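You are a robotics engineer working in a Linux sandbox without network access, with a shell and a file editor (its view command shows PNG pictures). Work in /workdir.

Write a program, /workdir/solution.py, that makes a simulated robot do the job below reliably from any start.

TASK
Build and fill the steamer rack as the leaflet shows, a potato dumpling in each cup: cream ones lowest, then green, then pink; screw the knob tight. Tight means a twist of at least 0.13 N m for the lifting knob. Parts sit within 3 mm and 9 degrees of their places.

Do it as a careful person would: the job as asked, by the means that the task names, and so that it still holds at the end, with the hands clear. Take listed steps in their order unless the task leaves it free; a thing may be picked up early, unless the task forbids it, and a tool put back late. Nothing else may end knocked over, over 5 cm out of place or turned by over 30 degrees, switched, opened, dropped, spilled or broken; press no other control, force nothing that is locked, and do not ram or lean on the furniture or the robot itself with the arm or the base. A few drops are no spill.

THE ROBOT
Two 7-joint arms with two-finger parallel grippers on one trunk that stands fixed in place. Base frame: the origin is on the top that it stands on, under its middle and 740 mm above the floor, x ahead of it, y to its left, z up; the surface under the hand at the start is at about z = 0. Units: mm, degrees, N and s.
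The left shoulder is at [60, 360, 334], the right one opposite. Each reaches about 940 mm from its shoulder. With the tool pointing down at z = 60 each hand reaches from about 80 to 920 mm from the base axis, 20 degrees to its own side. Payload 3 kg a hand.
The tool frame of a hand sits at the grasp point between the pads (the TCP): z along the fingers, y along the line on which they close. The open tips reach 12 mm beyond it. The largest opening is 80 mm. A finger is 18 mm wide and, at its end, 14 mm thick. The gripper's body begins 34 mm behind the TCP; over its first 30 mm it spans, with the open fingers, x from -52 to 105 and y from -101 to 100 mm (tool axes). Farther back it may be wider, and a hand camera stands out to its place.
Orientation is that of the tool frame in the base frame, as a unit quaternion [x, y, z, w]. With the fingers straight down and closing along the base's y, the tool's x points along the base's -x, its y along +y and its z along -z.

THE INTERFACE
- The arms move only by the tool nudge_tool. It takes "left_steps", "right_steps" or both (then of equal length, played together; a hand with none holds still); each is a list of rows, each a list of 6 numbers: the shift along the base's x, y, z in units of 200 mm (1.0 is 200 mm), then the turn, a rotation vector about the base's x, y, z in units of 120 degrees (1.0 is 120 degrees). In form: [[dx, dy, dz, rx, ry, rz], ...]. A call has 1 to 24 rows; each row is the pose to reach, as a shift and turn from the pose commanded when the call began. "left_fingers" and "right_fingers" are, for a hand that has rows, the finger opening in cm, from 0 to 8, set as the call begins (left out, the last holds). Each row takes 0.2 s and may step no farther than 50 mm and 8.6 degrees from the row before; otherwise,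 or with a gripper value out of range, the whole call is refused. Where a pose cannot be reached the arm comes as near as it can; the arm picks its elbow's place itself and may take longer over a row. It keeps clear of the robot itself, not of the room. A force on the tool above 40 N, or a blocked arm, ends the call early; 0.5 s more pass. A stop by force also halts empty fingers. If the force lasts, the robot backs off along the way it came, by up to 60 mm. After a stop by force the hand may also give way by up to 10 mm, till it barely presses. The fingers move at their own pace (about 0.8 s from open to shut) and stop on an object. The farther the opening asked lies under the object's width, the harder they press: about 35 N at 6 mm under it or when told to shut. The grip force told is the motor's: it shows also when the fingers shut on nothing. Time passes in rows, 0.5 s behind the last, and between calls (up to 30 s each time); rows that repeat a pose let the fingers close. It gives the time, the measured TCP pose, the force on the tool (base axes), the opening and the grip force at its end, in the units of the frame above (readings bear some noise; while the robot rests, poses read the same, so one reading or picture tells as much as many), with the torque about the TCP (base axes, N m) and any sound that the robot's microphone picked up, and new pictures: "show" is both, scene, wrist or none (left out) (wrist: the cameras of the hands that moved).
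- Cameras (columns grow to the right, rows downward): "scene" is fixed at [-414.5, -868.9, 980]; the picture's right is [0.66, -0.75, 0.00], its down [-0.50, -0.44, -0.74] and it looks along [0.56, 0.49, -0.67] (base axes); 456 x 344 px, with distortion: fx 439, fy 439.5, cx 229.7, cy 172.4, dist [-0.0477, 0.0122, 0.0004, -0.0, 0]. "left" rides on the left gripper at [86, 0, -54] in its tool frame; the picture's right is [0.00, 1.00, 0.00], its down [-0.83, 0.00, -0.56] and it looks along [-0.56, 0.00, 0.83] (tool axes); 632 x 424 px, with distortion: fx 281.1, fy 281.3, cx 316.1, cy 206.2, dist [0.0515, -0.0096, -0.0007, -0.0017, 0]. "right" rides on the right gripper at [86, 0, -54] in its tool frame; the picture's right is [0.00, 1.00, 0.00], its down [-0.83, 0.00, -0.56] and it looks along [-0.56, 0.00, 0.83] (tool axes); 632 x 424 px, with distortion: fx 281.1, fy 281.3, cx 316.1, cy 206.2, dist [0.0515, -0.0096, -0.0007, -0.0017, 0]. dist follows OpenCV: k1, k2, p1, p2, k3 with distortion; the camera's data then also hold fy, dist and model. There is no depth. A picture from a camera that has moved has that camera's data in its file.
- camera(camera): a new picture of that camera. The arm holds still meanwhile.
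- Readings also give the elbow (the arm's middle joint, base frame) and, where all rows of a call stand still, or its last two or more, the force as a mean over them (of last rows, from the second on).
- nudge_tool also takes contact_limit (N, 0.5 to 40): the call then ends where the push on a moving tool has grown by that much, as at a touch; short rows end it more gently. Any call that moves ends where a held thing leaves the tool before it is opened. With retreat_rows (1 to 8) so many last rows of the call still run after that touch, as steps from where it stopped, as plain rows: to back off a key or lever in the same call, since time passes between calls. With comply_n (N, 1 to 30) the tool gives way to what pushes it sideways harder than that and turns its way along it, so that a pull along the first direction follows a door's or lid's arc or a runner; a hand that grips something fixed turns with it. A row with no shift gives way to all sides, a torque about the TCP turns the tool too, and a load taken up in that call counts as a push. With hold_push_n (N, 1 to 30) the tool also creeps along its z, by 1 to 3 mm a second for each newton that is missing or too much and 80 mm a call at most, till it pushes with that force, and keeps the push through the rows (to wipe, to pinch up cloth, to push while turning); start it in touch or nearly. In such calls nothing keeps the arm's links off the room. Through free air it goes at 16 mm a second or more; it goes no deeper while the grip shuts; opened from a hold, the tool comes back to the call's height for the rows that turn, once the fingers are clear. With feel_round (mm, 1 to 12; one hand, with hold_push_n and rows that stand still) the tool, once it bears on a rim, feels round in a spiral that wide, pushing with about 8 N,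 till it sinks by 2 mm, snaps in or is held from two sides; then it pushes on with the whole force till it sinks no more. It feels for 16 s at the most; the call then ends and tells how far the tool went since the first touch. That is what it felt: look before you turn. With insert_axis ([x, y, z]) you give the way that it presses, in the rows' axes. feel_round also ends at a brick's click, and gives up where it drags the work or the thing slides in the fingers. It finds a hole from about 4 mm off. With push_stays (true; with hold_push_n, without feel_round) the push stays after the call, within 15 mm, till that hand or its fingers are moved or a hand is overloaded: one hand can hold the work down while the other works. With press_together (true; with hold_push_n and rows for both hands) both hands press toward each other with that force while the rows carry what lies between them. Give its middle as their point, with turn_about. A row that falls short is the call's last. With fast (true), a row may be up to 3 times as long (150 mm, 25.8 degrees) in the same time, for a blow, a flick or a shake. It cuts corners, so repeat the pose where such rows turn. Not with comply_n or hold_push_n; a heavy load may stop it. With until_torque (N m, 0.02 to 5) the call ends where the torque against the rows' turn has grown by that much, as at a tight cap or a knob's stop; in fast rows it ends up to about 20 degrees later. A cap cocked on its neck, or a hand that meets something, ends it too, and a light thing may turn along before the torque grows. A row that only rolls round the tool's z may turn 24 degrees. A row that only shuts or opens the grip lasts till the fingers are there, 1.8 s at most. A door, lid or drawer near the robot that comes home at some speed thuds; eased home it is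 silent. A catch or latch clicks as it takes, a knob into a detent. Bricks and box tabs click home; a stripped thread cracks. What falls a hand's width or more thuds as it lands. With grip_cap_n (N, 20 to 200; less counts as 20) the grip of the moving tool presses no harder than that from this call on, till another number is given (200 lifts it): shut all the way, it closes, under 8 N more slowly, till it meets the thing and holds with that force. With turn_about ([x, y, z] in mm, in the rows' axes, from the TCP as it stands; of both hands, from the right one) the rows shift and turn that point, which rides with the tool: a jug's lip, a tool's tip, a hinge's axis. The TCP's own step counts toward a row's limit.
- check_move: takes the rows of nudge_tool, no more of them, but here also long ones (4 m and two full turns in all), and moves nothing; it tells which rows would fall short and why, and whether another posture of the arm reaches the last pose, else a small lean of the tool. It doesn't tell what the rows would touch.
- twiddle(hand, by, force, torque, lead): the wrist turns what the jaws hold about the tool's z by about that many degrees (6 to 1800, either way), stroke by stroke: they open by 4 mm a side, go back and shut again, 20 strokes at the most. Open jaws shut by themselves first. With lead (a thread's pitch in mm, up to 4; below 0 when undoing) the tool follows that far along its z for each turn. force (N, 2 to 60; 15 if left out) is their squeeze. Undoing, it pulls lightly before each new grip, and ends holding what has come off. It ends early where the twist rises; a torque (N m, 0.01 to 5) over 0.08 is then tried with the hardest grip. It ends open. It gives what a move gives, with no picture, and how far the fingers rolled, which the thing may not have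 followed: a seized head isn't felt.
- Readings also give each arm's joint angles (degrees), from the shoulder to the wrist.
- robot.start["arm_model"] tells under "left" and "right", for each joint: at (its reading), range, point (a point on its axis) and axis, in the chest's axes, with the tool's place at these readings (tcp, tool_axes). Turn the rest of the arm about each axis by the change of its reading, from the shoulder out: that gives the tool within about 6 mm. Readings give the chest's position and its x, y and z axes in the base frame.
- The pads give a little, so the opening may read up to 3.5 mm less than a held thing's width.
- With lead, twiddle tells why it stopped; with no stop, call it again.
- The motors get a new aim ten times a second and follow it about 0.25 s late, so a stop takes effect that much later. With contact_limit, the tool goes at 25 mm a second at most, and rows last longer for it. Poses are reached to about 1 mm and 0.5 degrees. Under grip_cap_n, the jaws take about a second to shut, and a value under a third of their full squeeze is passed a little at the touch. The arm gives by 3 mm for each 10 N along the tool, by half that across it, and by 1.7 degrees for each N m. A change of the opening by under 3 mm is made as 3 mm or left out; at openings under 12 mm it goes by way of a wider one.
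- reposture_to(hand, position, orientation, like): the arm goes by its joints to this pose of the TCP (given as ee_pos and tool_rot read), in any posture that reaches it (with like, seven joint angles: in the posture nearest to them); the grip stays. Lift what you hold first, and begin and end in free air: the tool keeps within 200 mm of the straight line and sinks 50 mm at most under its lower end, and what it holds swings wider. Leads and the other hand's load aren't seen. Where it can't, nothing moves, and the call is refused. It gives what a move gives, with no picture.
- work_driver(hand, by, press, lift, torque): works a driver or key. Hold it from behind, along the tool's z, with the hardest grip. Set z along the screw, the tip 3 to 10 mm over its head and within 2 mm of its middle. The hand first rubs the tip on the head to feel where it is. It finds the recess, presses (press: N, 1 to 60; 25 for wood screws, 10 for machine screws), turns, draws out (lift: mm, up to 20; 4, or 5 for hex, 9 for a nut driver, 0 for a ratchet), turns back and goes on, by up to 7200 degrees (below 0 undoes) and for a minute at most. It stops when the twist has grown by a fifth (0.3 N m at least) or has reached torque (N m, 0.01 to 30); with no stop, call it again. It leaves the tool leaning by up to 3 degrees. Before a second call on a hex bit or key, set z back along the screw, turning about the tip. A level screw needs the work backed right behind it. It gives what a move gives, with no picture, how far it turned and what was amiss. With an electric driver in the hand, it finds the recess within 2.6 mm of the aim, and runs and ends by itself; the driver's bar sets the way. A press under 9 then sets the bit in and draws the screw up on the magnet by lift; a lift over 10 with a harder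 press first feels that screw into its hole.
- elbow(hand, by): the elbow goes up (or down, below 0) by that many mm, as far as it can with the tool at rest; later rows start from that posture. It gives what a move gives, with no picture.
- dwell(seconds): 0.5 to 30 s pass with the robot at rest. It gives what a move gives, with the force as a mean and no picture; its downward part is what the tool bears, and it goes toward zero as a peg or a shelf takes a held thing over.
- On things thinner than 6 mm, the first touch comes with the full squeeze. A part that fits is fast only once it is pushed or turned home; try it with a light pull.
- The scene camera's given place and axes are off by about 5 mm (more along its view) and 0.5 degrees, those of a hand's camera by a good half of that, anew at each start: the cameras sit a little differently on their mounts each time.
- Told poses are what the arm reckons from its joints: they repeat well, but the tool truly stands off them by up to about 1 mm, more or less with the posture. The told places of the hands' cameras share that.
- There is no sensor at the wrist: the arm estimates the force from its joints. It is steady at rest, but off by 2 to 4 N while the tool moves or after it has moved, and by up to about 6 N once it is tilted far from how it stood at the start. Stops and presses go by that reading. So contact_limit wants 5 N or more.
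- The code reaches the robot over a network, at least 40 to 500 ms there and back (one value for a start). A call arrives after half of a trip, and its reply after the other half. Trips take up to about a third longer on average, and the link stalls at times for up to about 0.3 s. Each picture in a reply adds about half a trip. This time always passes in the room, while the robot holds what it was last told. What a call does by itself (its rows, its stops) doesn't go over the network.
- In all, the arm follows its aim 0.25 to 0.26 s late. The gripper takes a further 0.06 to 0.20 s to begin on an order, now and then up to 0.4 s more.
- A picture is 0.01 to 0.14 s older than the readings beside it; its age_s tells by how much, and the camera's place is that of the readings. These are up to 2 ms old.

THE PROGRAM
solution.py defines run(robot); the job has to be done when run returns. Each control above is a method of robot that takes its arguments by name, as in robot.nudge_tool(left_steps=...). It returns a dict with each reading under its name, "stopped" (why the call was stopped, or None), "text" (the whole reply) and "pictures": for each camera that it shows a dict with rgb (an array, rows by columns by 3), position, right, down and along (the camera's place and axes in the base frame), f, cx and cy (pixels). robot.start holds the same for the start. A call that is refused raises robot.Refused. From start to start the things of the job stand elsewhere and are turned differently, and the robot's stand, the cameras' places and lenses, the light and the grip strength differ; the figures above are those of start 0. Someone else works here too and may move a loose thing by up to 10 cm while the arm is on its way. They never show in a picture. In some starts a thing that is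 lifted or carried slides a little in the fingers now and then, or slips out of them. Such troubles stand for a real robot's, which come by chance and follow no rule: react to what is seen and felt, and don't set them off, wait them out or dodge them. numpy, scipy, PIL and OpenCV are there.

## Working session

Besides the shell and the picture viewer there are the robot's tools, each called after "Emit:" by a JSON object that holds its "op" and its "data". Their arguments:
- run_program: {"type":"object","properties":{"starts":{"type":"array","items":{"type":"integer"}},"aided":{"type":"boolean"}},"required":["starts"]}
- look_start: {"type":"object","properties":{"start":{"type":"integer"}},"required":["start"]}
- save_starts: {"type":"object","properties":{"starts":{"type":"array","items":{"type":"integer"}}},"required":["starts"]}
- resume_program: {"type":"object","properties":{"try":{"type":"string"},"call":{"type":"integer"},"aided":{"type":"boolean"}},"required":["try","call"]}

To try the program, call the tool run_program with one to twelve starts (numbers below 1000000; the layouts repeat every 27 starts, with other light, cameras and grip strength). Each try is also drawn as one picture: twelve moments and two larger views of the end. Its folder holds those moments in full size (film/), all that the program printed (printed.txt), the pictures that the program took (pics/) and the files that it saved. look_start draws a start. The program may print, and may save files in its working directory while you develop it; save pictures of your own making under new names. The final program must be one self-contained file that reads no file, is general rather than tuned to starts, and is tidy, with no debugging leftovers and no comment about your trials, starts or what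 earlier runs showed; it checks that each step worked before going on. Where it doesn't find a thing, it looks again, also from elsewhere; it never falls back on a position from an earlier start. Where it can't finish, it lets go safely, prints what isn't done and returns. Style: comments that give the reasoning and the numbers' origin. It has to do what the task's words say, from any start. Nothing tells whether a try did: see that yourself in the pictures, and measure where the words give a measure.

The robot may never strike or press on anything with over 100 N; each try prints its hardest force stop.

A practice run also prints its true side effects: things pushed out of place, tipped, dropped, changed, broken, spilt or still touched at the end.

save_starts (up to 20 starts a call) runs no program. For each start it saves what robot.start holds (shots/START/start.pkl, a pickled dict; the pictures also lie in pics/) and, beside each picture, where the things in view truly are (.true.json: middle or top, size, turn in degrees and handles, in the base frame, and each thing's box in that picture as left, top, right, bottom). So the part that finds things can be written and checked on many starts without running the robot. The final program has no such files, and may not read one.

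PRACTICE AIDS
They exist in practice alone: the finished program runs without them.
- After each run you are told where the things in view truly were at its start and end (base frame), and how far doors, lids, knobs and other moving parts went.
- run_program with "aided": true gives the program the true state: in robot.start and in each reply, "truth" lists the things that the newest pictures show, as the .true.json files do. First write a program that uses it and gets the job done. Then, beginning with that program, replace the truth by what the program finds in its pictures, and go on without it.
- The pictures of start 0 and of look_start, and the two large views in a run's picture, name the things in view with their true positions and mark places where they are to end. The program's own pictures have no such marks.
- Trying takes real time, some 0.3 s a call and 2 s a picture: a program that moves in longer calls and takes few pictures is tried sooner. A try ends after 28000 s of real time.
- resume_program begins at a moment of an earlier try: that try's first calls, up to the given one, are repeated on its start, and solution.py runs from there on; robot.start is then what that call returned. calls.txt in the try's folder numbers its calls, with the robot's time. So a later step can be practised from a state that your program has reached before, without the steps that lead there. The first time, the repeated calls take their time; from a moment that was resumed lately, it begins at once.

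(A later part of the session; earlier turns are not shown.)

```bash
cd /workdir && cat src/30_find.py
```

```text
# ---------------------------------------------------------------- finding things
# Tints counted from the table's blue: steel has a warmth of 0.15 to 0.4, wood and
# dumplings over 0.5. Greenness is about -0.04 for wood, 0 for steel, 0.09 for cream,
# 0.47 for green and -0.43 for pink dumplings.

def on_table(point):
    """Whether this lies ahead of the robot's bases and within the table's edges."""
    return 60 < point[0] < BACK_WALL - 10 and -830 < point[1] < 425


def not_table(view, table):
    """1 where a pixel shows anything but the table; NaN behind the fingers."""
    warmth = view.tints(table)[..., 0]
    glare = view.log.min(2) > np.log(235)
    return np.where(view.free > 0, (warmth > 0.1) | glare, np.nan).astype(np.float32)


def ring_mean(image, inner, outer):
    """Mean of the known pixels in a ring round each pixel, and the share that is known."""
    r = np.hypot(*(np.indices((2 * int(outer) + 3,) * 2) - int(outer) - 1))
    kernel = ((r >= inner) & (r <= outer)).astype(np.float32)
    kernel /= kernel.sum()
    known = cv2.filter2D(np.isfinite(image).astype(np.float32), -1, kernel,
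                         borderType=cv2.BORDER_CONSTANT)
    total = cv2.filter2D(np.nan_to_num(image), -1, kernel, borderType=cv2.BORDER_CONSTANT)
    return total / np.maximum(known, 1e-3), known


def peaks(score, least, spacing):
    """Rows and columns of the local maxima over `least`, the best first."""
    score = np.nan_to_num(score, nan=-9).astype(np.float32)
    tops = np.argwhere((score >= cv2.dilate(score, np.ones((5, 5)))) & (score > least))
    kept = []
    for top in sorted(tops, key=lambda t: -score[tuple(t)]):
        if all(np.hypot(*(top - k)) > spacing for k in kept):
            kept.append(top)
    return [tuple(k) for k in kept]


def vertex(before, at, after):
    """Where the parabola through three samples peaks, from the middle one."""
    return np.clip((before - after) / np.minimum(2 * (before - 2 * at + after), -1e-9), -1, 1)


def below_camera(view, z):
    """Middle and half width of the square at height z that the picture covers best."""
    middle = view.on_level(view.K[:2, 2], z)[0]
    return middle, min(1.1 * np.linalg.norm(middle - view.eye), 480)


def edge_points(view, image, points, normals, reach):
    """Slides each point along its normal to where the image rises most steeply.
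    Returns the moved points of those that met an edge."""
    steps = np.linspace(-reach, reach, 41)
    line = points[:, None] + steps[:, None] * normals[:, None]
    values = cv2.GaussianBlur(look_up(image, view.project(line)), (7, 1), 1.2)
    rise = np.nan_to_num(np.gradient(values, axis=1))
    rows, k = np.arange(len(points)), rise[:, 1:-1].argmax(1) + 1
    best = rise[rows, k]
    shift = steps[k] + vertex(rise[rows, k - 1], best, rise[rows, k + 1]) * reach / 20
    met = view.sees(line).all(1) & (best > 0.3 * np.median(best)) & (abs(shift) < 0.9 * reach)
    return (points + shift[:, None] * normals)[met], met


def fit_circle(view, image, centre, radius, reach):
    """The level circle near the given one across which the image rises outwards:
    its centre, its radius and the share of its outline that agrees."""
    normals = ring(1, 0, 72)
    centre, share = np.array(centre, float), 0.0
    for span in (reach, reach * 0.6):
        found, _ = edge_points(view, image, centre + radius * normals, normals, span)
        if len(found) < 18:
            return centre, radius, 0.0
        fit = least_squares(lambda x: np.hypot(*(found[:, :2] - x[:2]).T) - x[2],
                            [*centre[:2], radius], loss="cauchy", f_scale=reach / 12)
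        centre[:2], radius = fit.x[:2], fit.x[2]
        share = np.sum(abs(fit.fun) < reach / 5) / len(normals)
    return centre, radius, share


def find_discs(view, table, kinds, least=0.62):
    """Discs against the table's blue. `kinds` maps a name to the radius and height of its
    rim; the result lists (name, centre), the clearest first."""
    step, found = 1.5, []
    steel = not_table(view, table) * (view.tints(table)[..., 0] < 0.55)
    for name, (radius, z) in kinds.items():
        flat, points = view.flat(steel, *below_camera(view, z), step)
        inner, known = ring_mean(flat, (radius - 5) / step, radius / step)
        outer, _ = ring_mean(flat, (radius + 2.5) / step, (radius + 7) / step)
        score = np.where(known > 0.7, inner - outer, 0)
        found += [(score[k], name, points[k]) for k in peaks(score, least, 60 / step)]
    kept = []
    for _, name, centre in sorted(found, key=lambda disc: -disc[0]):
        if all(apart(centre, other) > 50 for _, other in kept):
            kept.append((name, centre))
    return kept


def colour_masks(tints):
    warmth, green = tints[..., 0], tints[..., 1]
    return {"cream": (warmth > 0.48) & (green > 0.025) & (green < 0.22),
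            "green": (warmth > 0.4) & (green > 0.22), "pink": (warmth > 0.4) & (green < -0.22)}


def colour_shows(view, tints, middle, colour):
    """Whether a dumpling of this colour fills the place round this point."""
    return colour_masks(look_up(tints, view.project(middle + ring(10, 0, 12))))[colour].mean() > 0.6


def find_dumplings(view, table, support=None):
    """Colour and middle of the underside of each dumpling. Unless `support` tells the height
    that they lie on, it is the table's where that shows round them, and else the board's."""
    tints, solid, found = view.tints(table), not_table(view, table), []
    for colour, mask in colour_masks(tints).items():
        mask = cv2.morphologyEx((mask & (view.free > 0)).astype(np.uint8), cv2.MORPH_OPEN,
                                disc_kernel(7))
        depth = cv2.distanceTransform(mask, cv2.DIST_L2, 5)
        for row, column in peaks(depth, 5, 10):
            z = support
            if z is None:
                around = [column, row] + ring(1.45 * depth[row, column], 0, 36)[:, :2]
                z = 0.0 if np.sum(look_up(solid, around) < 0.5) > 14 else BOARD_TOP
            guess = view.on_level([column, row], z + DUMPLING_H / 2)[0]
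            radius = depth[row, column] * np.linalg.norm(guess - view.eye) / view.K[0, 0]
            if (10 < radius < 30 and on_table(guess)
                    and all(apart(guess, other) > 15 for _, other in found)):
                middle = fit_dumpling(view, tints, guess, colour)
                if (middle is not None and all(apart(middle, other) > 15 for _, other in found)
                        and view.frames(middle + ring(1.3 * DUMPLING_R, 0, 8))):
                    found.append((colour, at_height(middle, z)))
    return found


def fit_dumpling(view, tints, guess, colour):
    """The middle of a dumpling of this colour near the guess and at its height, or None.
    Stretched in z it is a ball, which the rays through its outline touch."""
    stretch, middle = np.array([1, 1, 2 * DUMPLING_R / DUMPLING_H]), guess

    def misses(x, rays):
        to_middle = (at_height(x, guess[2]) - view.eye) * stretch
        return np.linalg.norm(np.cross(rays, to_middle), axis=1) - x[2]

    for reach in (9.0, 5.0, 3.5):
        core = np.median(look_up(tints, view.project(middle + ring(7, 0, 12)), 0), axis=0)
        # Neither shade nor a neighbour's reflection has quite the colour of its core.
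        unlike = cv2.magnitude(tints[..., 0] - float(core[0]), 3 * (tints[..., 1] - float(core[1])))
        across = np.linalg.svd([(middle - view.eye) * stretch])[2][1:]
        normals = ring(1, 0, 48)[:, :2] @ across / stretch
        outline, _ = edge_points(view, unlike, middle + (DUMPLING_R - 0.5) * normals, normals, reach)
        if len(outline) < 10 or not colour_masks(core)[colour]:
            return None
        rays = (outline - view.eye) * stretch
        fit = least_squares(misses, [*middle[:2], DUMPLING_R], loss="cauchy", f_scale=reach / 7,
                            args=[rays / np.linalg.norm(rays, axis=1, keepdims=True)])
        middle = at_height(fit.x, guess[2])
    beyond = look_up(unlike, view.project(middle + 1.2 * (outline - middle)))
    is_round = np.sum((abs(fit.fun) < 1.3) & (beyond > 0.17)) > max(0.55 * len(outline), 11)
    return middle if is_round and 0.8 < fit.x[2] / DUMPLING_R < 1.15 else None


def find_tubes(view, middle, half):
    """Centres of tube ends that face up in this level square: a dark bore in a bright ring."""
    grey, points = view.flat(np.where(view.free > 0, view.grey, np.nan), middle, half, 1.0)
    bore, known = ring_mean(grey, 0, 4.5)
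    smooth = blur(grey, 0.8)
    rim = np.sort([np.roll(smooth, np.round(d[:2]).astype(int), (0, 1))
                   for d in ring(9.3, 0, 16)], axis=0)[1]
    found = []
    for k in peaks(np.where(known > 0.95, rim - bore, 0), 0.4, 15):
        centre, radius, share = fit_circle(view, view.light, points[k], TUBE_BORE, 3.0)
        if share > 0.7 and abs(radius - TUBE_BORE) < 1.3:
            found.append(centre)
    return found


def fit_tube(view, top):
    """Middle of a standing tube's upper end within 6 mm of this point, or None."""
    end, clearness = fit_rings(view, top, (TUBE_BORE, TUBE_R), 6)
    bore, wall = (look_up(view.grey, view.project(end + ring(r, 0, 24))) for r in (4.5, 9.4))
    say('   rings', end - top, clearness, np.percentile(wall, 20) - np.median(bore))
    if clearness < 1.5 or np.percentile(wall, 20) - np.median(bore) < 0.2:
        return None
    return view.on_level(view.project(end), top[2])[0]


def tube_shows(view, top, way):
    """Whether the post passes through a tube's end at this point. Seen from the side `way`,
    square to a face of the post, the bore shows as a dark gap right and left of it."""
    contrasts = []
    for side in heading(way + np.array([90, -90])):
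        grey = look_up(view.grey, view.project(top + np.arange(4.5, 11.1, 0.25)[:, None] * side))
        contrasts.append(grey[-11:].max() - grey[:12].min())
    say('   contrasts', np.array(contrasts), way)
    return min(contrasts) > 0.45


def find_lumps(views, table, known):
    """Small grey or black things that the room `known` does not hold, as a fallen tube or the
    knob: the place of each, how clear it is, and whether it is dark."""
    step, middle, votes, shades = 2.0, np.array([450.0, -200.0, 18.0]), [], []
    for view in views:
        warmth, green = np.moveaxis(view.tints(table), 2, 0)
        # The board's dark grain is no warmer than steel, but redder.
        grey = not_table(view, table) * (warmth < 0.55) * (warmth / 2 - green < 0.23)
        for corners in known.outlines():
            cv2.fillConvexPoly(grey, cv2.convexHull(view.project(corners).astype(np.int32)), np.nan)
        vote, points = view.flat(grey, middle, 660, step)
        vote[np.linalg.norm(points - view.eye, axis=2) > 1.6 * view.eye[2]] = np.nan
        votes.append(vote)
        shades.append(view.flat(view.grey, middle, 660, step)[0] + 0 * vote)
    solid, shade = (np.ma.masked_invalid(maps).mean(0).filled(np.nan).astype(np.float32)
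                    for maps in (votes, shades))
    (core, shown), (around, _) = ring_mean(solid, 0, 10 / step), ring_mean(solid, 24 / step, 32 / step)
    score = np.where(shown > 0.6, core - around, 0)
    dark = ring_mean(shade, 0, 10 / step)[0] < ring_mean(shade, 24 / step, 32 / step)[0] - 0.35
    return [(at_height(points[k], 0), score[k], dark[k])
            for k in peaks(score, 0.35, 22 / step) if on_table(points[k])]


def outline_of(pixels, count):
    """Evenly spaced points round the pixels' convex hull, and its outward normals there."""
    hull = cv2.convexHull(pixels.astype(np.float32))[:, 0]
    hull = np.vstack([hull, hull[0]])
    run = np.r_[0, np.cumsum(np.linalg.norm(np.diff(hull, axis=0), axis=1))]
    stations = np.linspace(0, run[-1], 2 * count + 1)
    points = np.column_stack([np.interp(stations, run, hull[:, k]) for k in (0, 1)])
    way = np.diff(points[::2], axis=0)
    return points[1::2], way[:, ::-1] * [1, -1] / (np.linalg.norm(way, axis=1, keepdims=True) + 1e-9)


def fit_outline(views, kind, guess):
    """Middle and axis of a small thing that lies anyhow within 12 mm of the guess, and how
    much its outline stands out in these views."""
    # Glints and shadows change the brightness more than the colour, so that counts half.
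    images = [np.dstack([view.grey / 2, tints_of(view.log)]) for view in views]
    coarse, fine = ([np.gradient(blur(image, sigma), axis=(1, 0)) for image in images]
                    for sigma in (2.5, 1.2))
    body = skin(kind)

    def strength(slopes, middle, frame, shifts):
        total = 0
        for view, (du, dv) in zip(views, slopes):
            moves = (view.project(middle + shifts) - view.project(middle))[:, None]

            def rise(points, count):
                pixels, normals = outline_of(view.project(points @ frame.T + middle), count)
                return (look_up(du, pixels + moves, 0) * normals[:, :1]
                        + look_up(dv, pixels + moves, 0) * normals[:, 1:])

            total = total + np.sqrt(np.linalg.norm(rise(body, 48), axis=2)).mean(1)
            for radius, z in HOLES.get(kind, ()):
                # A hole that faces the camera is dark all round, where a mere edge is not.
                if z * frame[:, 2] @ (view.eye - middle) > z * z:
                    weakest = np.sort(rise(ring(radius, z, 16), 16)[..., 0])[:, :10]
                    total = total + (np.sign(weakest) * np.sqrt(abs(weakest))).mean(1) / 2
        return total

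    shifts = np.stack(np.meshgrid(*[np.linspace(-12, 12, 13)] * 3), -1).reshape(-1, 3)
    frames = [frame_along(axis) for tilt in np.radians(range(0, 181 if kind == "knob" else 91, 30))
              for axis in ring(np.sin(tilt), np.cos(tilt), max(round(14 * np.sin(tilt)), 1))]
    scores = np.array([strength(coarse, guess, frame, shifts) for frame in frames])
    fits = []
    for k in np.argsort(-scores.max(1))[:8]:
        def placed(x):
            return guess + shifts[scores[k].argmax()] + x[:3], frames[k] @ turned([*8 * x[3:], 0])

        fit = minimize(lambda x: -strength(fine, *placed(x), np.zeros((1, 3)))[0], np.zeros(5),
                       method="Nelder-Mead", options={"initial_simplex": np.eye(6, 5), "xatol": 0.1})
        fits.append((-fit.fun, *placed(fit.x)))
    best, middle, frame = max(fits, key=lambda fit: fit[0])
    return middle, frame[:, 2], best / np.median(scores)


def fit_neck(view, guess):
    """Middle of the knob's underside, from the arc of its round, black neck that faces
    a slanting camera; or None."""
    normals = heading(bearing(view.eye - guess) + np.linspace(-32, 32, 17))
    found, _ = edge_points(view, view.grey, guess + NECK_R * normals, normals, 6.0)
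    if len(found) < 11:
        return None
    fit = least_squares(lambda x: np.hypot(*(found[:, :2] - x).T) - NECK_R, guess[:2],
                        loss="cauchy", f_scale=0.2)
    middle = at_height(fit.x, guess[2])
    inside, outside = (np.median(look_up(view.grey, view.project(middle + r * normals)))
                       for r in (NECK_R - 2, NECK_R + 3))
< truncated lines 286-315 >
....argmax(0)[columns], columns]
    best = None
    for angle in np.arange(-30, 30.1, 0.5) if len(edge) else ():
        depth = edge @ heading(angle)
        agree = abs(depth - depth[:, None]) < 4
        on_line = agree[agree.sum(1).argmax()]
        if best is None or on_line.sum() > len(best[1]):
            best = heading(angle), edge[on_line]
    if best is None or len(best[1]) < 120 / step:
        return None
    # Its ends are where the table shows again behind that line.
    back, edge = best
    along, inside = np.arange(-600, 600, 5.0), edge[len(edge) // 2]
    probes = inside + 25 * back + along[:, None] * np.cross(UP, back)
    bare = np.any([look_up(not_table(view, table), view.project(probes)) < 0.5 for view in views], 0)
    ends = along[bare & (along < 0)].max(initial=-600), along[bare & (along > 0)].min(initial=600)
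    return inside + np.mean(ends) * np.cross(UP, back), back, np.ptp(ends) / 2


CUPS = CUP_AT * heading(np.arange(4) * 90.0 + 45)
CUP_DOTS = np.vstack([[0, 0, 0], ring(8.0, 0, 4), ring(15.2, 0, 12)])
TRAY_DOTS = (CUPS[:, None] + CUP_DOTS).reshape(-1, 3) + DOT_Z * UP


def find_dots(view, origin, axes):
    """The perforations round a tray's guessed pose, as points in the plane of its dots."""
    step = 0.4
    grey, points = view.flat(view.grey, origin + axes[:, 2] * DOT_Z, 100, step, axes)
    smooth = blur(grey, 1.0 / step)
    xx, yy, xy = (cv2.Sobel(smooth, -1, *order, scale=0.25 / step ** 2)
                  for order in ((2, 0), (0, 2), (1, 1)))
    # A dot curves up in every direction; an edge or a groove does not.
    dip = np.nan_to_num((xx + yy) / 2 - np.hypot((xx - yy) / 2, xy))
    top = (dip >= cv2.dilate(dip, np.ones((9, 9)))) & (dip > 0.03)
    i, j = np.nonzero(top[1:-1, 1:-1])
    i, j = i + 1, j + 1
    bowl = np.nan_to_num(xx + yy)
    di = vertex(bowl[i - 1, j], bowl[i, j], bowl[i + 1, j])
    dj = vertex(bowl[i, j - 1], bowl[i, j], bowl[i, j + 1])
    dots = points[i, j] + step * (di[:, None] * axes[:, 0] + dj[:, None] * axes[:, 1])
    return dots[view.sees(dots)] if len(dots) else dots


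def cup_centres(dots):
    """The dots that have four others evenly round them and a ring of more beyond."""
    if len(dots) < 17:
        return np.zeros((0, 3))
    distance, index = cKDTree(dots).query(dots, 17)
    inner = distance[:, 1:5].mean(1)
    lopsided = np.linalg.norm(dots[index[:, 1:5]].mean(1) - dots, axis=1)
    outer = (abs(distance[:, 5:] / inner[:, None] - 1.9) < 0.25).sum(1)
    return dots[(abs(inner - 8) < 2) & (lopsided < 0.7) & (outer >= 8)
                & (np.ptp(distance[:, 1:5], axis=1) < 2)]


class TrayFit:
    """A tray's pose (the middle of its underside and its axes) from its perforations."""

    def __init__(self, origin, axes):
        self.origin, self.axes = np.array(origin, float), axes
        self.model = self.pixels = np.zeros((0, 3))

    @property
    def yaw(self):
        return bearing(self.axes[:, 0])

    @property
    def tilt(self):
        return tilt_of(self.axes[:, 2])

    def solve(self, view, model, pixels, level=False):
        def placed(x):
            return self.origin + x[:3], turned(x[3:]) @ self.axes

        def misses(x):
            origin, axes = placed(x)
            stay = x[[2, 3, 4]] * (3.0 if level else 0.02)
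            return np.r_[(view.project(model @ axes.T + origin) - pixels).ravel(), stay]

        self.origin, self.axes = placed(least_squares(misses, np.zeros(6), loss="soft_l1",
                                                      f_scale=0.5).x)

    def refine(self, view, level=False):
        """From a pose that is right within 3 mm; tells how many dots agree."""
        for tolerance in (3.2, 1.5, 0.7):
            dots = find_dots(view, self.origin, self.axes)
            if len(dots) < 10:
                return 0
            distance, index = cKDTree(dots).query(TRAY_DOTS @ self.axes.T + self.origin)
            near = distance < tolerance
            if near.sum() < 10:
                return 0
            self.model, self.pixels = TRAY_DOTS[near], view.project(dots[index[near]])
            self.solve(view, self.model, self.pixels, level)
            # The 17 dots of one cup are too close together to tell the tilt.
            level = near.sum() < 22
        return len(self.model)


def fit_tray(view, origin, axes, least=24):
    """The tray within some 20 mm and 20 degrees of tilt of this pose, or None.
    One empty cup has to show whole, and at least so many dots in all."""
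    dots = find_dots(view, origin, axes)
    likely = [centre for centre in cup_centres(dots)
              if abs(np.hypot(*((centre - origin) @ axes)[:2]) - CUP_AT) < 24][:5]
    # A dot near a cup's rim may pass for a cup's middle, so fewer of them are tried too.
    for centres in (np.array(some) for count in (4, 3, 2, 1) for some in combinations(likely, count)):
        # A cup's four inner dots lie along the tray's axes; the tray looks the same every 90 degrees.
        inner = dots[cKDTree(dots).query(centres, 5)[1][:, 1:]] - centres[:, None]
        turn = spin(np.angle(np.exp(4j * np.radians(bearing(inner @ axes))).sum(), deg=True) / 4)
        which = cKDTree(CUPS @ turn.T).query((centres - origin) @ axes)[1]
        if len(set(which)) < len(which):
            continue
        model = CUPS[which] + DOT_Z * UP
        tray = TrayFit(np.mean(centres - model @ (axes @ turn).T, axis=0), axes @ turn)
        if len(centres) > 1:
            tray.solve(view, model, view.project(centres))
        if tray.refine(view, level=len(centres) < 2) >= least:
            return tray
    return None


def fit_cup(view, middle, yaw):
    """A cup's middle, known within 3.5 mm, from the few dots that show beside a held dumpling;
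    the given one if they are too few."""
    model = middle + CUP_DOTS @ spin(yaw).T + DOT_Z * UP
    shifts = (find_dots(view, middle, np.eye(3))[:, None] - model).reshape(-1, 3)
    shifts = shifts[np.linalg.norm(shifts, axis=1) < 3.5]
    agree = max(np.linalg.norm(shifts[:, None] - shifts, axis=2) < 0.6, key=np.sum, default=[])
    say('   low dots', np.sum(agree), shifts[agree].mean(0) if np.sum(agree) else None)
    return middle + shifts[agree].mean(0) if np.sum(agree) >= 3 else middle


def calibrate(views, trays, mount):
    """The camera's mount that makes several views of one tray on the table agree."""
    first = trays[0]
    quarters = [np.round((t.yaw - first.yaw) / 90) * 90 for t in trays]

    def misses(x):
        out = []
        for k, (view, tray) in enumerate(zip(views, trays)):
            # The arm's own pose is good to some 0.3 mm and 0.05 degrees from view to view.
            slack = x[10 + 6 * k:16 + 6 * k]
            view.remount(x[:6] + slack)
            points = tray.model @ spin(x[9] + quarters[k]).T + x[6:9]
            out += [(view.project(points) - tray.pixels).ravel() / 0.2,
                    slack / [0.3, 0.3, 0.3, 0.05, 0.05, 0.05]]
        return np.concatenate(out + [[x[8] / 0.5]])

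    start = np.r_[mount, first.origin[:2], 0, first.yaw, np.zeros(6 * len(views))]
    fit = least_squares(misses, start, loss="soft_l1")
    for view in views:
        view.remount(fit.x[:6])
    return fit.x[:6], np.abs(fit.x[10:].reshape(-1, 6)[:, :3]).max()


def fit_square(views, centre, outlines, play):
    """Centre and yaw of concentric level squares, given as (half side, height), whose edges
    show best within `play` of this point; and how much they stand out from other yaws."""
    step, half = 0.1, 12.0
    sides = np.repeat(np.arange(4) * 90.0, 9)
    along = np.tile(np.linspace(-0.85, 0.85, 9), 4)[:, None]
    slopes = [(size, np.dstack(np.gradient(blur(np.nan_to_num(
        view.flat(view.light, at_height(centre, z), half, step)[0]), 2.0))))
              for size, z in outlines for view in views]

    def strength(shifts, yaw):
        normals, total = heading(yaw + sides)[:, :2], 0
        for size, slope in slopes:
            edge = size * (normals + along * heading(yaw + sides + 90)[:, :2])
            at = (shifts[:, None] + edge + half) / step
            across = (look_up(slope, at[..., ::-1], 0) * normals).sum(-1)
            rooted = np.sign(across) * np.sqrt(abs(across))
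            total = total + abs(rooted.reshape(len(shifts), 4, -1).mean(2)).sum(1)
        return total

    grid = np.stack(np.meshgrid(*[np.linspace(-1, 1, 9)] * 2), -1).reshape(-1, 2)
    shift, yaws, typical = np.zeros(2), np.arange(0, 90, 2.0), None
    for span in (play, play / 4):
        scores = np.array([strength(shift + span * grid, yaw) for yaw in yaws])
        turn, place = np.unravel_index(scores.argmax(), scores.shape)
        shift, yaw = shift + span * grid[place], yaws[turn]
        typical, yaws = typical or np.median(scores.max(1)), yaw + np.arange(-3, 3.1, 0.2)
    return centre + at_height(shift, 0), yaw, scores.max() / typical


def fit_rings(view, centre, radii, play):
    """Centre of concentric level circles whose edges show best within `play` of this point,
    whatever lies behind them; and how much they stand out. Their size tells their height."""
    step = max(radii) / 80
    half = 1.2 * max(radii) + play
    flat = blur(np.nan_to_num(view.flat(view.log, centre, half, step)[0]), 1.5)
    slopes, normals = np.gradient(flat, axis=(0, 1)), ring(1, 0, 60)[:, :2]

    def strength(shifts, size):
        total = 0
        for radius in radii:
            at = (shifts[:, None] + size * radius * normals + half)[..., ::-1] / step
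            across = sum(look_up(slopes[k], at, 0) * normals[:, k, None] for k in (0, 1))
            total = total + np.sqrt(np.linalg.norm(across, axis=2)).mean(1)
        return total

    grid = np.stack(np.meshgrid(*[np.linspace(-1, 1, 21)] * 2), -1).reshape(-1, 2)
    shift, size, typical = np.zeros(2), 1.0, None
    for span, growth in ((play, 0.08), (play / 8, 0.02)):
        sizes = size + growth * np.linspace(-1, 1, 11)
        scores = np.array([strength(shift + span * grid, s) for s in sizes])
        which, place = np.unravel_index(scores.argmax(), scores.shape)
        shift, size, typical = shift + span * grid[place], sizes[which], typical or np.median(scores)
    return view.eye + (centre + at_height(shift, 0) - view.eye) / size, scores.max() / typical


def fit_hole(view, centre):
    """Centre and yaw of the dark square hole near this point of a hub's top, or None."""
    grey, points = view.flat(view.grey, centre, 26, 0.4)
    inner, outer = ring_mean(grey, 0, 5 / 0.4)[0], ring_mean(grey, 8.5 / 0.4, 11.5 / 0.4)[0]
    for k in peaks(outer - inner, 0.3, 20)[:2]:
        place, yaw, clearness = fit_square([view], points[k], [(HOLE_HALF, centre[2])], 2.4)
        if clearness > 1.15:
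            return place, yaw
    return None


def find_studs(view, guess, reach):
    """Where the stud's face may be, within reach of the guess: a light disc in a dark chamfer."""
    step = 0.2
    grey, points = view.flat(view.grey, at_height(guess, POST_TOP), reach + 3, step)
    face, known = ring_mean(grey, 0, 1.5 / step)
    smooth = blur(grey, 1.0)
    chamfer = np.sort([np.roll(smooth, np.round(d[:2] / step).astype(int), (0, 1))
                       for d in ring(2.45, 0, 16)], axis=0)[10]
    found = []
    for k in peaks(np.where(known > 0.95, face - chamfer, 0), 0.03, 3 / step)[:8]:
        centre, radius, share = fit_circle(view, -view.light, points[k], STUD_FACE_R, 0.9)
        if share > 0.5 and abs(radius - STUD_FACE_R) < 0.4 and apart(centre, guess) < reach:
            found.append(centre)
    return found


def post_edges(yaw, lowest):
    """The edges of the post's top as pairs of ends. The square's chamfer is 1.4 mm wide and
    2.5 mm high; long edges come in halves, since what lies behind them may change."""
    squares = [ring(half * np.sqrt(2), z, 4) @ spin(yaw + 45).T for half, z in (
        (POST_HALF, lowest), (POST_HALF, POST_SHOULDER - 1), (POST_HALF - 1.4, POST_SHOULDER + 1.5))]
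    long = [squares[:2]] + [(square, np.roll(square, 1, 0)) for square in squares[1:]]
    halves = [(end, (a + b) / 2) for a, b in long for end in (a, b)]
    face = ring(STUD_FACE_R, POST_TOP, 8)
    return np.vstack([np.stack(pair, 1)
                      for pair in halves + [squares[1:], (face, np.roll(face, 1, 0))]])


def post_strength(view, centres, yaws, lowest):
    """For each yaw and centre, how well the post's edges show."""
    du, dv = np.gradient(blur(view.log, 1.0), axis=(1, 0))
    scores = []
    for yaw in yaws:
        edges = post_edges(yaw, lowest)
        middles, eye = edges.mean(1), view.eye - centres.mean(0)
        sight = (middles + np.linspace(0.02, 0.5, 49)[:, None, None] * (eye - middles)) @ spin(yaw)
        x, y, z = np.moveaxis(abs(sight), 2, 0)
        hidden = (((np.maximum(x, y) < POST_HALF - 0.2) & (z < POST_SHOULDER - 1))
                  | ((np.hypot(x, y) < 3.3) & (z < POST_TOP - 1))).any(0)
        a, b = np.moveaxis(view.project(centres[:, None, None] + edges[~hidden]), 2, 0)
        way = (b - a) / np.linalg.norm(b - a, axis=2, keepdims=True)
        across = np.mean([look_up(du, uv, 0) * way[..., 1:] - look_up(dv, uv, 0) * way[..., :1]
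                          for uv in np.linspace(a, b, 11)[1::2]], axis=0)
        scores.append(np.sqrt(np.linalg.norm(across, axis=2)).mean(1))
    return np.array(scores)


def fit_post(views, guess, seat):
    """Place and yaw of the post within 8 mm of the guess, from views of its top from several
    sides, or None. Only the true post is seen in the same place from two of them."""
    centre, yaws = at_height(guess, 0), np.arange(0, 90, 5.0)
    for span, count in ((8.0, 33), (0.5, 11)):
        steps = np.linspace(-span, span, count)
        centres = centre + np.stack(np.meshgrid(steps, steps, [0]), -1).reshape(-1, 3)
        scores = np.array([post_strength(view, centres, yaws, max(seat + 2, 140)) for view in views])
        turn, place = np.unravel_index(scores.sum(0).argmax(), scores.shape[1:])
        centre, yaw = centres[place], yaws[turn]
        alone = np.linalg.norm(centres[scores[:, turn].argmax(1)] - centre, axis=1)
        if np.sum(alone < 0.8) < 2:
            return None
        yaws = yaw + np.arange(-3, 3.1, 0.5)
    # The long, clear edges that face a camera give the truest yaw.
    along = np.linspace(-3.6, 3.6, 15)
    for _ in range(2):
        slants = []
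        for view, side in product(views, yaw + np.arange(4) * 90):
            if abs(wrap(bearing(view.eye - centre) - side)) < 68:
                edge = (at_height(centre, POST_SHOULDER - 1) + (POST_HALF - 0.1) * heading(side)
                        + along[:, None] * heading(side + 90))
                found, met = edge_points(view, -view.light, edge, heading(np.full(15, side)), 0.9)
                if met.sum() > 11:
                    slants.append(-np.polyfit(along[met], (found - centre) @ heading(side), 1)[0])
        yaw += np.degrees(np.median(slants)) if slants else 0
    return centre, yaw
```

```bash
cd /workdir && sed -n 284,318p src/30_find.py; cat src/40_room.py src/50_hand.py
```

```text
    inside, outside = (np.median(look_up(view.grey, view.project(middle + r * normals)))
                       for r in (NECK_R - 2, NECK_R + 3))
    return middle if np.median(abs(fit.fun)) < 0.3 and outside - inside > 0.25 else None


def knob_gap(view, post):
    """How far the knob stands above its seat, or None if there is none on the stud. Seen from
    the side, its black head overhangs the neck and stands out against the bright lid."""
    offsets = np.outer([1, -1], np.linspace(13, 15, 5)).reshape(-1, 1)
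    seated = at_height(post, KNOB_SEAT + 7.5) + offsets * heading(bearing(view.eye - post) + 90)
    found, _ = edge_points(view, view.grey, seated + 3 * UP, np.tile(-UP, (10, 1)), 10.0)
    if len(found) < 8:
        return None
    above, below = (np.median(look_up(view.grey, view.project(found + dz * UP))) for dz in (4, -4))
    say('   gap', found[:, 2] - seated[0, 2], below - above)
    return found[:, 2].mean() - seated[0, 2] if below - above > 0.5 else None


def find_leaflet(views, table):
    """Middle, backward direction and half width of the leaflet's lower edge, or None.
    It is the first long stretch of paper that is met on the way out from the robot."""
    step, middle = 3.0, np.array([500.0, -200.0, 0.0])
    flats = [view.flat(not_table(view, table), middle, 480, step) for view in views]
    votes, points = np.array([flat for flat, _ in flats]), flats[0][1]
    paper = np.nansum(votes, 0) > 0.99 * np.isfinite(votes).sum(0)
    unseen = np.isnan(votes).all(0)
    # No part is as much as 200 mm long.
    wide = cv2.morphologyEx((paper | unseen).astype(np.uint8), cv2.MORPH_OPEN,
                            np.ones((9, int(200 / step))), borderValue=0) & paper
    wide[points[..., 0] < middle[0]] = 0
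    columns = np.flatnonzero(wide.any(0))
    edge = points[wide.argmax(0)[columns], columns]
    best = None
    for angle in np.arange(-30, 30.1, 0.5) if len(edge) else ():
        depth = edge @ heading(angle)
# ---------------------------------------------------------------- the arm in the room

def finger_boxes(opening):
    """Both fingers as boxes (low and high corner) in the tool's frame: tip, slant, root."""
    boxes = []
    for x, y0, y1, z0, z1 in ((9, 0, 15, -7, 12), (10, 8, 21, -16, -7), (10.5, 11, 27, -36, -16)):
        for side in (1, -1):
            ys = sorted([side * (opening / 2 + y0), side * (opening / 2 + y1)])
            boxes.append([[-x, ys[0], z0], [x, ys[1], z1]])
    return np.array(boxes, float)


def box_corners(low, high):
    return np.where(np.indices((2, 2, 2)).reshape(3, -1).T, high, low)


def prism(outline, y0, y1, step):
    """Points on the mantle of a prism along the tool's y with this outline in x and z."""
    corners = np.array(outline, float)
    rim = np.vstack([np.linspace(a, b, int(np.linalg.norm(b - a) / step) + 1, endpoint=False)
                     for a, b in zip(corners, np.roll(corners, -1, 0))])
    return np.array([[x, y, z] for x, z in rim
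                     for y in np.linspace(y0, y1, int((y1 - y0) / step) + 2)])


# The hand's body in the tool's frame, measured in pictures of it.
HAND_BODY = np.vstack([
    prism([(23, -34), (32, -60), (32, -75), (-32, -75), (-32, -60), (-23, -34)], -101, 101, 7),
    prism([(33, -85), (33, -160), (-33, -160), (-33, -85)], -95, 95, 12),
    prism([(-25, -44), (-25, -84), (-52, -84), (-52, -44)], -16, 16, 7),
    prism([(73, -63), (91.5, -50), (104.5, -69), (86, -82)], -13, 13, 6),
    prism([(31, -84), (73, -66), (80, -76), (31, -94)], -6, 6, 7),
    *[ring(46, z, 36) for z in range(-107, -170, -10)]])


def depth_below(points, pitch):
    """How far these points of the tool's frame reach below the TCP at this pitch."""
    return -(points @ axes_of(pose(UP, 0, pitch))[2]).min()


def hand_points(opening):
    fingers = [prism([(low[0], low[2]), (high[0], low[2]), (high[0], high[2]), (low[0], high[2])],
                     low[1], high[1], 6.5) for low, high in finger_boxes(opening)]
    return np.vstack(fingers + [HAND_BODY])


SHOULDER = np.array([60.0, -360.0, 334.0])
LAST_JOINT = np.radians(np.arange(-204, 115, 4.0))


def posture(poses):
    """For each pose: degrees left to the nearest joint limit, the elbow, the wrist, and the
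    wrist's axis towards the forearm's side piece.

    The links' lengths and the limits are those of robot.start["arm_model"]. For each angle
    of the last joint the rest follows in closed form; the arm likes its elbow high."""
    def dot(a, b):
        return (a * b).sum(-1)

    x, y, z = (axes_of(poses)[:, None, :, k] for k in range(3))
    crank = np.sin(LAST_JOINT)[:, None] * y - np.cos(LAST_JOINT)[:, None] * x
    wrist = poses[:, None, :3] - 207 * z - 88 * crank
    span = wrist - SHOULDER
    a, b = 316 * 384 - 82.5 ** 2, 82.5 * (316 + 384)
    with np.errstate(invalid="ignore"):
        q4 = np.arctan2(b, a) + np.arccos((dot(span, span) - 316 ** 2 - 384 ** 2 - 2 * 82.5 ** 2)
                                          / (2 * np.hypot(a, b)))
        along = 316 * np.cos(q4) + 82.5 * np.sin(q4) + 384
        aside = 82.5 * np.cos(q4) - 316 * np.sin(q4) - 82.5
        q6 = (np.arctan2(dot(span, crank), dot(span, z)) % (2 * np.pi)
              - np.arccos(along / np.hypot(dot(span, z), dot(span, crank))))
        forearm = np.cos(q6)[..., None] * z + np.sin(q6)[..., None] * crank
        offset = (span - along[..., None] * forearm) / aside[..., None]
        q2 = np.arccos(np.cos(q4) * forearm[..., 2] - np.sin(q4) * offset[..., 2])
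        q5 = np.arccos(np.clip(dot(np.cross(forearm, offset), np.cross(crank, z)), -1, 1))
    q2, q4, q5, q6 = np.degrees([q2, q4, q5, q6])
    slack = np.nan_to_num(np.min([99 - q2, 174 - q4, 164 - q5, q6 + 33, 179 - q6], 0), nan=-90)
    elbow = np.nan_to_num(wrist - 384 * forearm + 82.5 * offset)
    rows, best = np.arange(len(poses)), (elbow[..., 2] + 40 * np.minimum(slack, 6)).argmax(1)
    # A limit that is only avoided by swinging the elbow far down counts as reached.
    sunk = elbow[..., 2].max(1) - elbow[rows, best, 2]
    # With the hand nearly in line with the forearm, the wrist may flip to its other side.
    straight = (np.nan_to_num(q6[rows, best]) - 10) / 2
    spare = np.min([slack[rows, best], (110 - sunk) / 10, straight], 0)
    # The last joint's range, as a yaw from the direction in which the arm reaches.
    turn = poses[:, 3] - bearing(poses[:, :3] - SHOULDER)
    return (np.min([spare, turn + 115, 195 - turn], 0), elbow[rows, best], wrist[rows, best],
            np.cross(crank, z)[rows, best])


class Room:
    """What the arm has to miss: upright columns (x, y, radius, top), the leaning leaflet and
    the back wall. As nothing overhangs, a clear pose can be reached and left straight from above."""

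    def __init__(self, columns, leaflet, shunned=()):
        # The bases of both arms, and the foot and the pole of the mast between them.
        robot = [[60, -360, 85, 400], [60, 360, 95, 700], [0, 0, 85, 125], [-10, 0, 30, 900]]
        self.columns = np.array([*robot, *columns], float)
        self.leaflet, self.shunned = leaflet, shunned

    def gap(self, points, enough, own_base=True):
        """Each point's distance from the nearest obstacle but the table, up to `enough`."""
        gap = np.minimum(BACK_WALL - points[:, 0], float(enough))
        low, high = points.min(0) - enough, points.max(0) + enough
        for x, y, radius, top in self.columns[0 if own_base else 1:]:
            if top > low[2] and low[0] - radius < x < high[0] + radius \
                    and low[1] - radius < y < high[1] + radius:
                side, over = np.hypot(points[:, 0] - x, points[:, 1] - y) - radius, points[:, 2] - top
                gap = np.minimum(gap, np.where((side > 0) & (over > 0), np.hypot(side, over),
                                               np.maximum(side, over)))
        if self.leaflet is not None:
            # It leans back by 30 degrees or more and is under 300 mm high.
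            middle, back, half = self.leaflet
            behind, along = (points - middle) @ back, (points - middle) @ np.cross(UP, back)
            gap = np.minimum(gap, np.max([0.5 * points[:, 2] - 0.87 * behind, abs(along) - half,
                                          points[:, 2] - 300], 0))
        return gap

    def outlines(self):
        """Each obstacle as points round it, as far as it lies under a surveying camera."""
        for x, y, radius, top in self.columns:
            yield np.vstack([ring(radius + 2, z, 24) for z in (0, min(top, 250))]) + [x, y, 0]
        if self.leaflet is not None:
            middle, back, half = self.leaflet
            yield np.array([middle + behind * back + side * (half + 6) * np.cross(UP, back) + z * UP
                            for behind, z in ((-6, 0), (150, 260), (250, 0)) for side in (1, -1)])

    def clearance(self, poses, points, enough=12.0):
        """For each pose, the least gap of these points of the tool's frame and of the forearm;
        far below zero where the arm does not reach."""
        out = np.full(len(poses), -99.0)
        if not len(poses):
            return out
        spare, elbows, wrists, sides = posture(poses)
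        for k in np.flatnonzero(spare > 0.5):
            axes = axes_of(poses[k])
            # Wrist and forearm as balls of 62 mm; the side piece stands out to 130 mm.
            neck = poses[k, :3] - np.outer([190, 230], axes[:, 2])
            forearm = np.linspace(wrists[k], elbows[k], 9)[:5]
            links = np.vstack([neck, forearm, forearm + 35 * sides[k], forearm + 70 * sides[k]])
            # Where the wrist is sideways is less sure than where the hand is, so its gap counts less.
            arm = (self.gap(links, 62 + 4 * enough, own_base=False).min() - 62) / 4
            out[k] = min(arm, links[:, 2].min() - 62,
                         self.gap(points @ axes.T + poses[k, :3], enough).min())
        return out


YAWS = np.arange(-170, 270, 5.0)


def poses_for(point, held, yaws, pitch):
    """The poses at these yaws that bring the tool frame's point `held` to `point`."""
    poses = np.array([pose(point, yaw, pitch) for yaw in yaws])
    poses[:, :3] -= axes_of(poses) @ held
    return poses


def best_of(poses, room, points, rise, enough=12.0):
    """The pose with the widest margin, and that margin: the lesser of the clearance in mm and
    the degrees that the joints have to spare, there and up to `rise` above it."""
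    spare = np.min([posture(lifted(poses, dz))[0] for dz in np.linspace(0, rise, 4)], 0)
    clearance = np.full(len(poses), -99.0)
    clearance[spare > 0] = room.clearance(poses[spare > 0], points, enough)
    margin = np.minimum(clearance, spare)
    # A pose like one that has failed is tried again only where nothing else will do.
    for failed in room.shunned:
        alike = (abs(poses - failed) < [20, 20, 70, 18, 8, 20]).all(1)
        margin[alike] = np.minimum(margin[alike], 2.1 + margin[alike] / 100)
    turn = poses[:, 3] - bearing(poses[:, :3] - SHOULDER)
    best = np.argmax(margin + (clearance + spare) / 8 - abs(turn - 30) / 150)
    return poses[best], margin[best]
# ---------------------------------------------------------------- moving the hand

NO_LOAD = np.zeros((0, 3))
# A pose high above everything, and the joint angles with which the arm stands there at ease.
HOME, HOME_JOINTS = pose([450, -330, 400], 20, -20), [5, -10, 0, 130, 0, 80, 0]


def steps_along(waypoints, stride):
    """Poses after the first waypoint, at most `stride` mm and 8 degrees apart."""
    steps = []
    for a, b in zip(waypoints, waypoints[1:]):
        count = max(np.linalg.norm((b - a)[:3]) / stride, np.linalg.norm((b - a)[3:]) / 8)
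        steps.extend(np.linspace(a, b, int(np.ceil(count)) + 1)[1:])
    return np.array(steps or waypoints[-1:])


def rows_for(start, poses):
    """The poses as rows of nudge_tool."""
    turns = Rotation.from_matrix(axes_of(poses) @ axes_of(start).T).as_rotvec(degrees=True)
    # Past half a revolution the turn goes on, and does not swing round the other way.
    for before, turn in zip(turns, turns[1:]):
        if np.linalg.norm(turn - before) > 180:
            turn *= 1 - 360 / np.linalg.norm(turn)
    return np.hstack([(poses[:, :3] - start[:3]) / 200, turns / 120]).tolist()


class Hand:
    """One of the hands: its moves, its grip and its camera."""

    def __init__(self, robot, side):
        self.robot, self.side = robot, side
        self.pose = np.zeros(6)
        self.note(robot.start)
        # The camera's place and rotation vector in the tool's frame; calibration corrects them.
        picture, to_tool = robot.start["pictures"][side], axes_of(self.pose).T
        axes = to_tool @ np.column_stack([picture["right"], picture["down"], picture["along"]])
        self.mount = np.r_[to_tool @ (picture["position"] - self.pose[:3]),
                           Rotation.from_matrix(axes).as_rotvec(degrees=True)]

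    def note(self, reply):
        """Takes in the readings of a reply."""
        axes = Rotation.from_quat(reply[self.side + "_tool_rot"]).as_matrix()
        self.pose = pose_from(reply[self.side + "_ee_pos"], axes, self.pose[3])
        self.opening, self.grip = reply[self.side + "_width"], reply[self.side + "_grasp_force"]
        self.force = np.array(reply[self.side + "_wrist_force"])
        self.elbow, self.joints = reply[self.side + "_elbow"], reply[self.side + "_joint angles"]
        return reply

    def nudge(self, poses, opening=None, **options):
        """One call through these poses; tells why it was stopped, if it was."""
        rows = {self.side + "_steps": rows_for(self.pose, np.array(poses))}
        if opening is not None:
            rows[self.side + "_fingers"] = float(np.clip(opening / 10, 0, 8))
        reply = self.note(self.robot.nudge_tool(**rows, **options))
        return reply["stopped"] or ("the arm touched something" if "leant" in reply["text"] else None)

    def follow(self, waypoints, stride=45.0, **options):
        """Goes through the waypoints and comes to rest; tells why it was stopped, if it was."""
        steps = steps_along([self.pose, *waypoints], stride)
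        steps = np.vstack([steps, steps[-1], steps[-1]])
        # Twenty rows keep the turn of a call under half a revolution.
        for part in np.array_split(steps, int(np.ceil(len(steps) / 20))):
            stopped = self.nudge(part, **options)
            if stopped:
                return stopped
            if np.linalg.norm((part[-1] - self.pose)[:3]) > 6 or abs(part[-1] - self.pose)[3:].max() > 4:
                return "out of reach"
        return None

    def go(self, *waypoints, **options):
        stopped = self.follow(waypoints, **options)
        if stopped:
            raise Trouble(f"a move was cut short: {stopped}")

    def shift(self, offsets, **options):
        """One call of plain shifts. Turns by tenths of a degree would only wind up the
        friction in the wrist, so fine moves leave them out."""
        return self.nudge([self.pose + np.r_[offset, 0, 0, 0] for offset in offsets], **options)

    def point(self, held):
        """Where this point of the tool's frame is now."""
        return self.pose[:3] + axes_of(self.pose) @ held

    def centre(self, held, goal, within):
        """Brings a point of the tool's frame to the goal. The joints stick and slip by
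        up to a millimetre, so this takes some tries."""
        for _ in range(8):
            miss = goal - self.point(held)
            if np.hypot(*miss[:2]) < within and abs(miss[2]) < 1.0:
                break
            self.shift([0.8 * miss] * 3)

    def feel_down(self, depth, limit=6.0, stride=2.0):
        """Goes slowly down by up to `depth`; tells whether it met something."""
        count = min(int(abs(depth) / stride) + 1, 23)
        stopped = self.shift(np.outer(np.minimum(np.arange(1, count + 2), count), -UP * depth / count),
                             contact_limit=limit)
        if stopped and "force" not in stopped and "held" not in stopped:
            raise Trouble(f"a move was cut short: {stopped}")
        return bool(stopped)

    def steady_grip(self):
        """The grip force once the fingers have settled; a single reading scatters by 0.4 N."""
        self.robot.dwell(seconds=0.5)
        return np.mean([self.note(self.robot.dwell(seconds=0.5))[self.side + "_grasp_force"]
                        for _ in range(4)])

    def fingers(self, opening):
        self.nudge([self.pose] * 3, opening=opening)

    def look(self):
        picture = self.robot.camera(camera=self.side)["pictures"][self.side]
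        return View(picture, self.pose, self.mount, self.opening)

    def in_sight(self, distance):
        """The point of the tool's frame that lies this far ahead of the camera."""
        return self.mount[:3] + distance * turned(self.mount[3:])[:, 2]

    def aimed_at(self, point, distance, yaw, pitch):
        """The pose whose camera has this point in the middle of its picture."""
        return poses_for(point, self.in_sight(distance), [yaw], pitch)[0]

    def reaches(self, waypoints):
        """Whether the arm, as it stands, can follow the waypoints without meeting itself."""
        steps = steps_along([self.pose, *waypoints], 20)
        steps = steps[np.unique(np.linspace(0, len(steps) - 1, 24).round().astype(int))]
        reply = self.robot.check_move(**{self.side + "_steps": rows_for(self.pose, steps)})
        return "fall short" not in reply["text"]

    def raise_elbow(self):
        """The elbow tends to sink sideways, which takes the wrist off the planned way."""
        if posture(self.pose[None])[1][0, 2] - self.elbow[2] > 7:
            self.note(self.robot.elbow(hand=self.side, by=300))

    def go_home(self):
        """Goes by the joints, from high above everything, to where the arm stands at ease."""
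        self.note(self.robot.reposture_to(
            hand=self.side, position=HOME[:3].tolist(), like=HOME_JOINTS,
            orientation=Rotation.from_matrix(axes_of(HOME)).as_quat().tolist()))
        self.pose[3] = wrap(self.pose[3])

    def unwind(self, room):
        """The first and third joints can wind up against each other till one meets its limit."""
        if abs(self.joints[2]) > 35:
            self.travel(HOME, room)
            self.go_home()

    def ways_to(self, goal, room, load, margin, spare):
        """Ways to the goal, the lowest first, that keep the hand and its load `margin` clear of
        everything and the joints `spare` degrees off their limits, but for the first stretch
        straight up and the last one straight down."""
        points = np.vstack([hand_points(self.opening), load])

        def is_clear(poses):
            # Above 42 mm they also miss a loose thing that has been moved unseen.
            lowest = poses[:, 2] + (axes_of(poses)[:, 2] @ points.T).min(1)
            clear = (lowest >= 42) & (posture(poses)[0] >= spare)
            clear[clear] = room.clearance(poses[clear], points, margin + 1) >= margin
            return clear

        def clear_above(q):
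            poses = (lifted(q, dz) for dz in range(0, 300, 10))
            return next((above for above in poses if is_clear(above[None])[0]), None)

        def raised(q, z, out):
            return pose(at_height(q, z) + out * heading(bearing(q[:3] - SHOULDER)), *q[3:])

        first, last = clear_above(self.pose), clear_above(goal)
        if first is None or last is None:
            return
        # A bulge keeps the elbow off its limits: outward near the shoulder, inward far from it.
        bulges = [(0, 0, 0)] + [(a * size, size, b * size) for size in (70, -70, 140, -140)
                                for a, b in ((0, 0), (1, 0), (0, 1))]
        for top, outs in product(np.arange(max(first[2], last[2]), 520, 30), bulges):
            way = [first, *(raised(q, top, out)
                            for q, out in zip((first, (first + last) / 2, last), outs)), last]
            steps = steps_along(way, 20)
            if is_clear(steps[::4]).all() and is_clear(steps).all():
                yield way

    def way_to(self, goal, room, load, onward):
        """The roomiest way that also lets the hand go `onward` straight down from the goal."""
        for margin, spare in ((15, 5), (10, 3), (6, 0.6), (3, 0.6)):
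            for way in islice(self.ways_to(goal, room, load, margin, spare), 6):
                if self.reaches(way + [lifted(goal, -onward)]):
                    return way
        return None

    def travel(self, goal, room, load=NO_LOAD, onward=0.0):
        self.raise_elbow()
        way = self.way_to(goal, room, load, onward)
        if way is None:
            # The arm may be caught in an odd posture. Going by the joints sinks 50 mm at most.
            self.follow([lifted(self.pose, max(350 - self.pose[2], 0))], stride=28.0)
            if self.pose[2] > POST_TOP + 100:
                self.go_home()
            way = self.way_to(goal, room, load, onward)
        if way is None:
            raise Trouble("there is no clear way")
        for leg in (way, [goal]) if way[-1][2] > goal[2] else (way,):
            self.go(*leg, stride=28.0 if len(load) else 45.0)
            self.raise_elbow()
```

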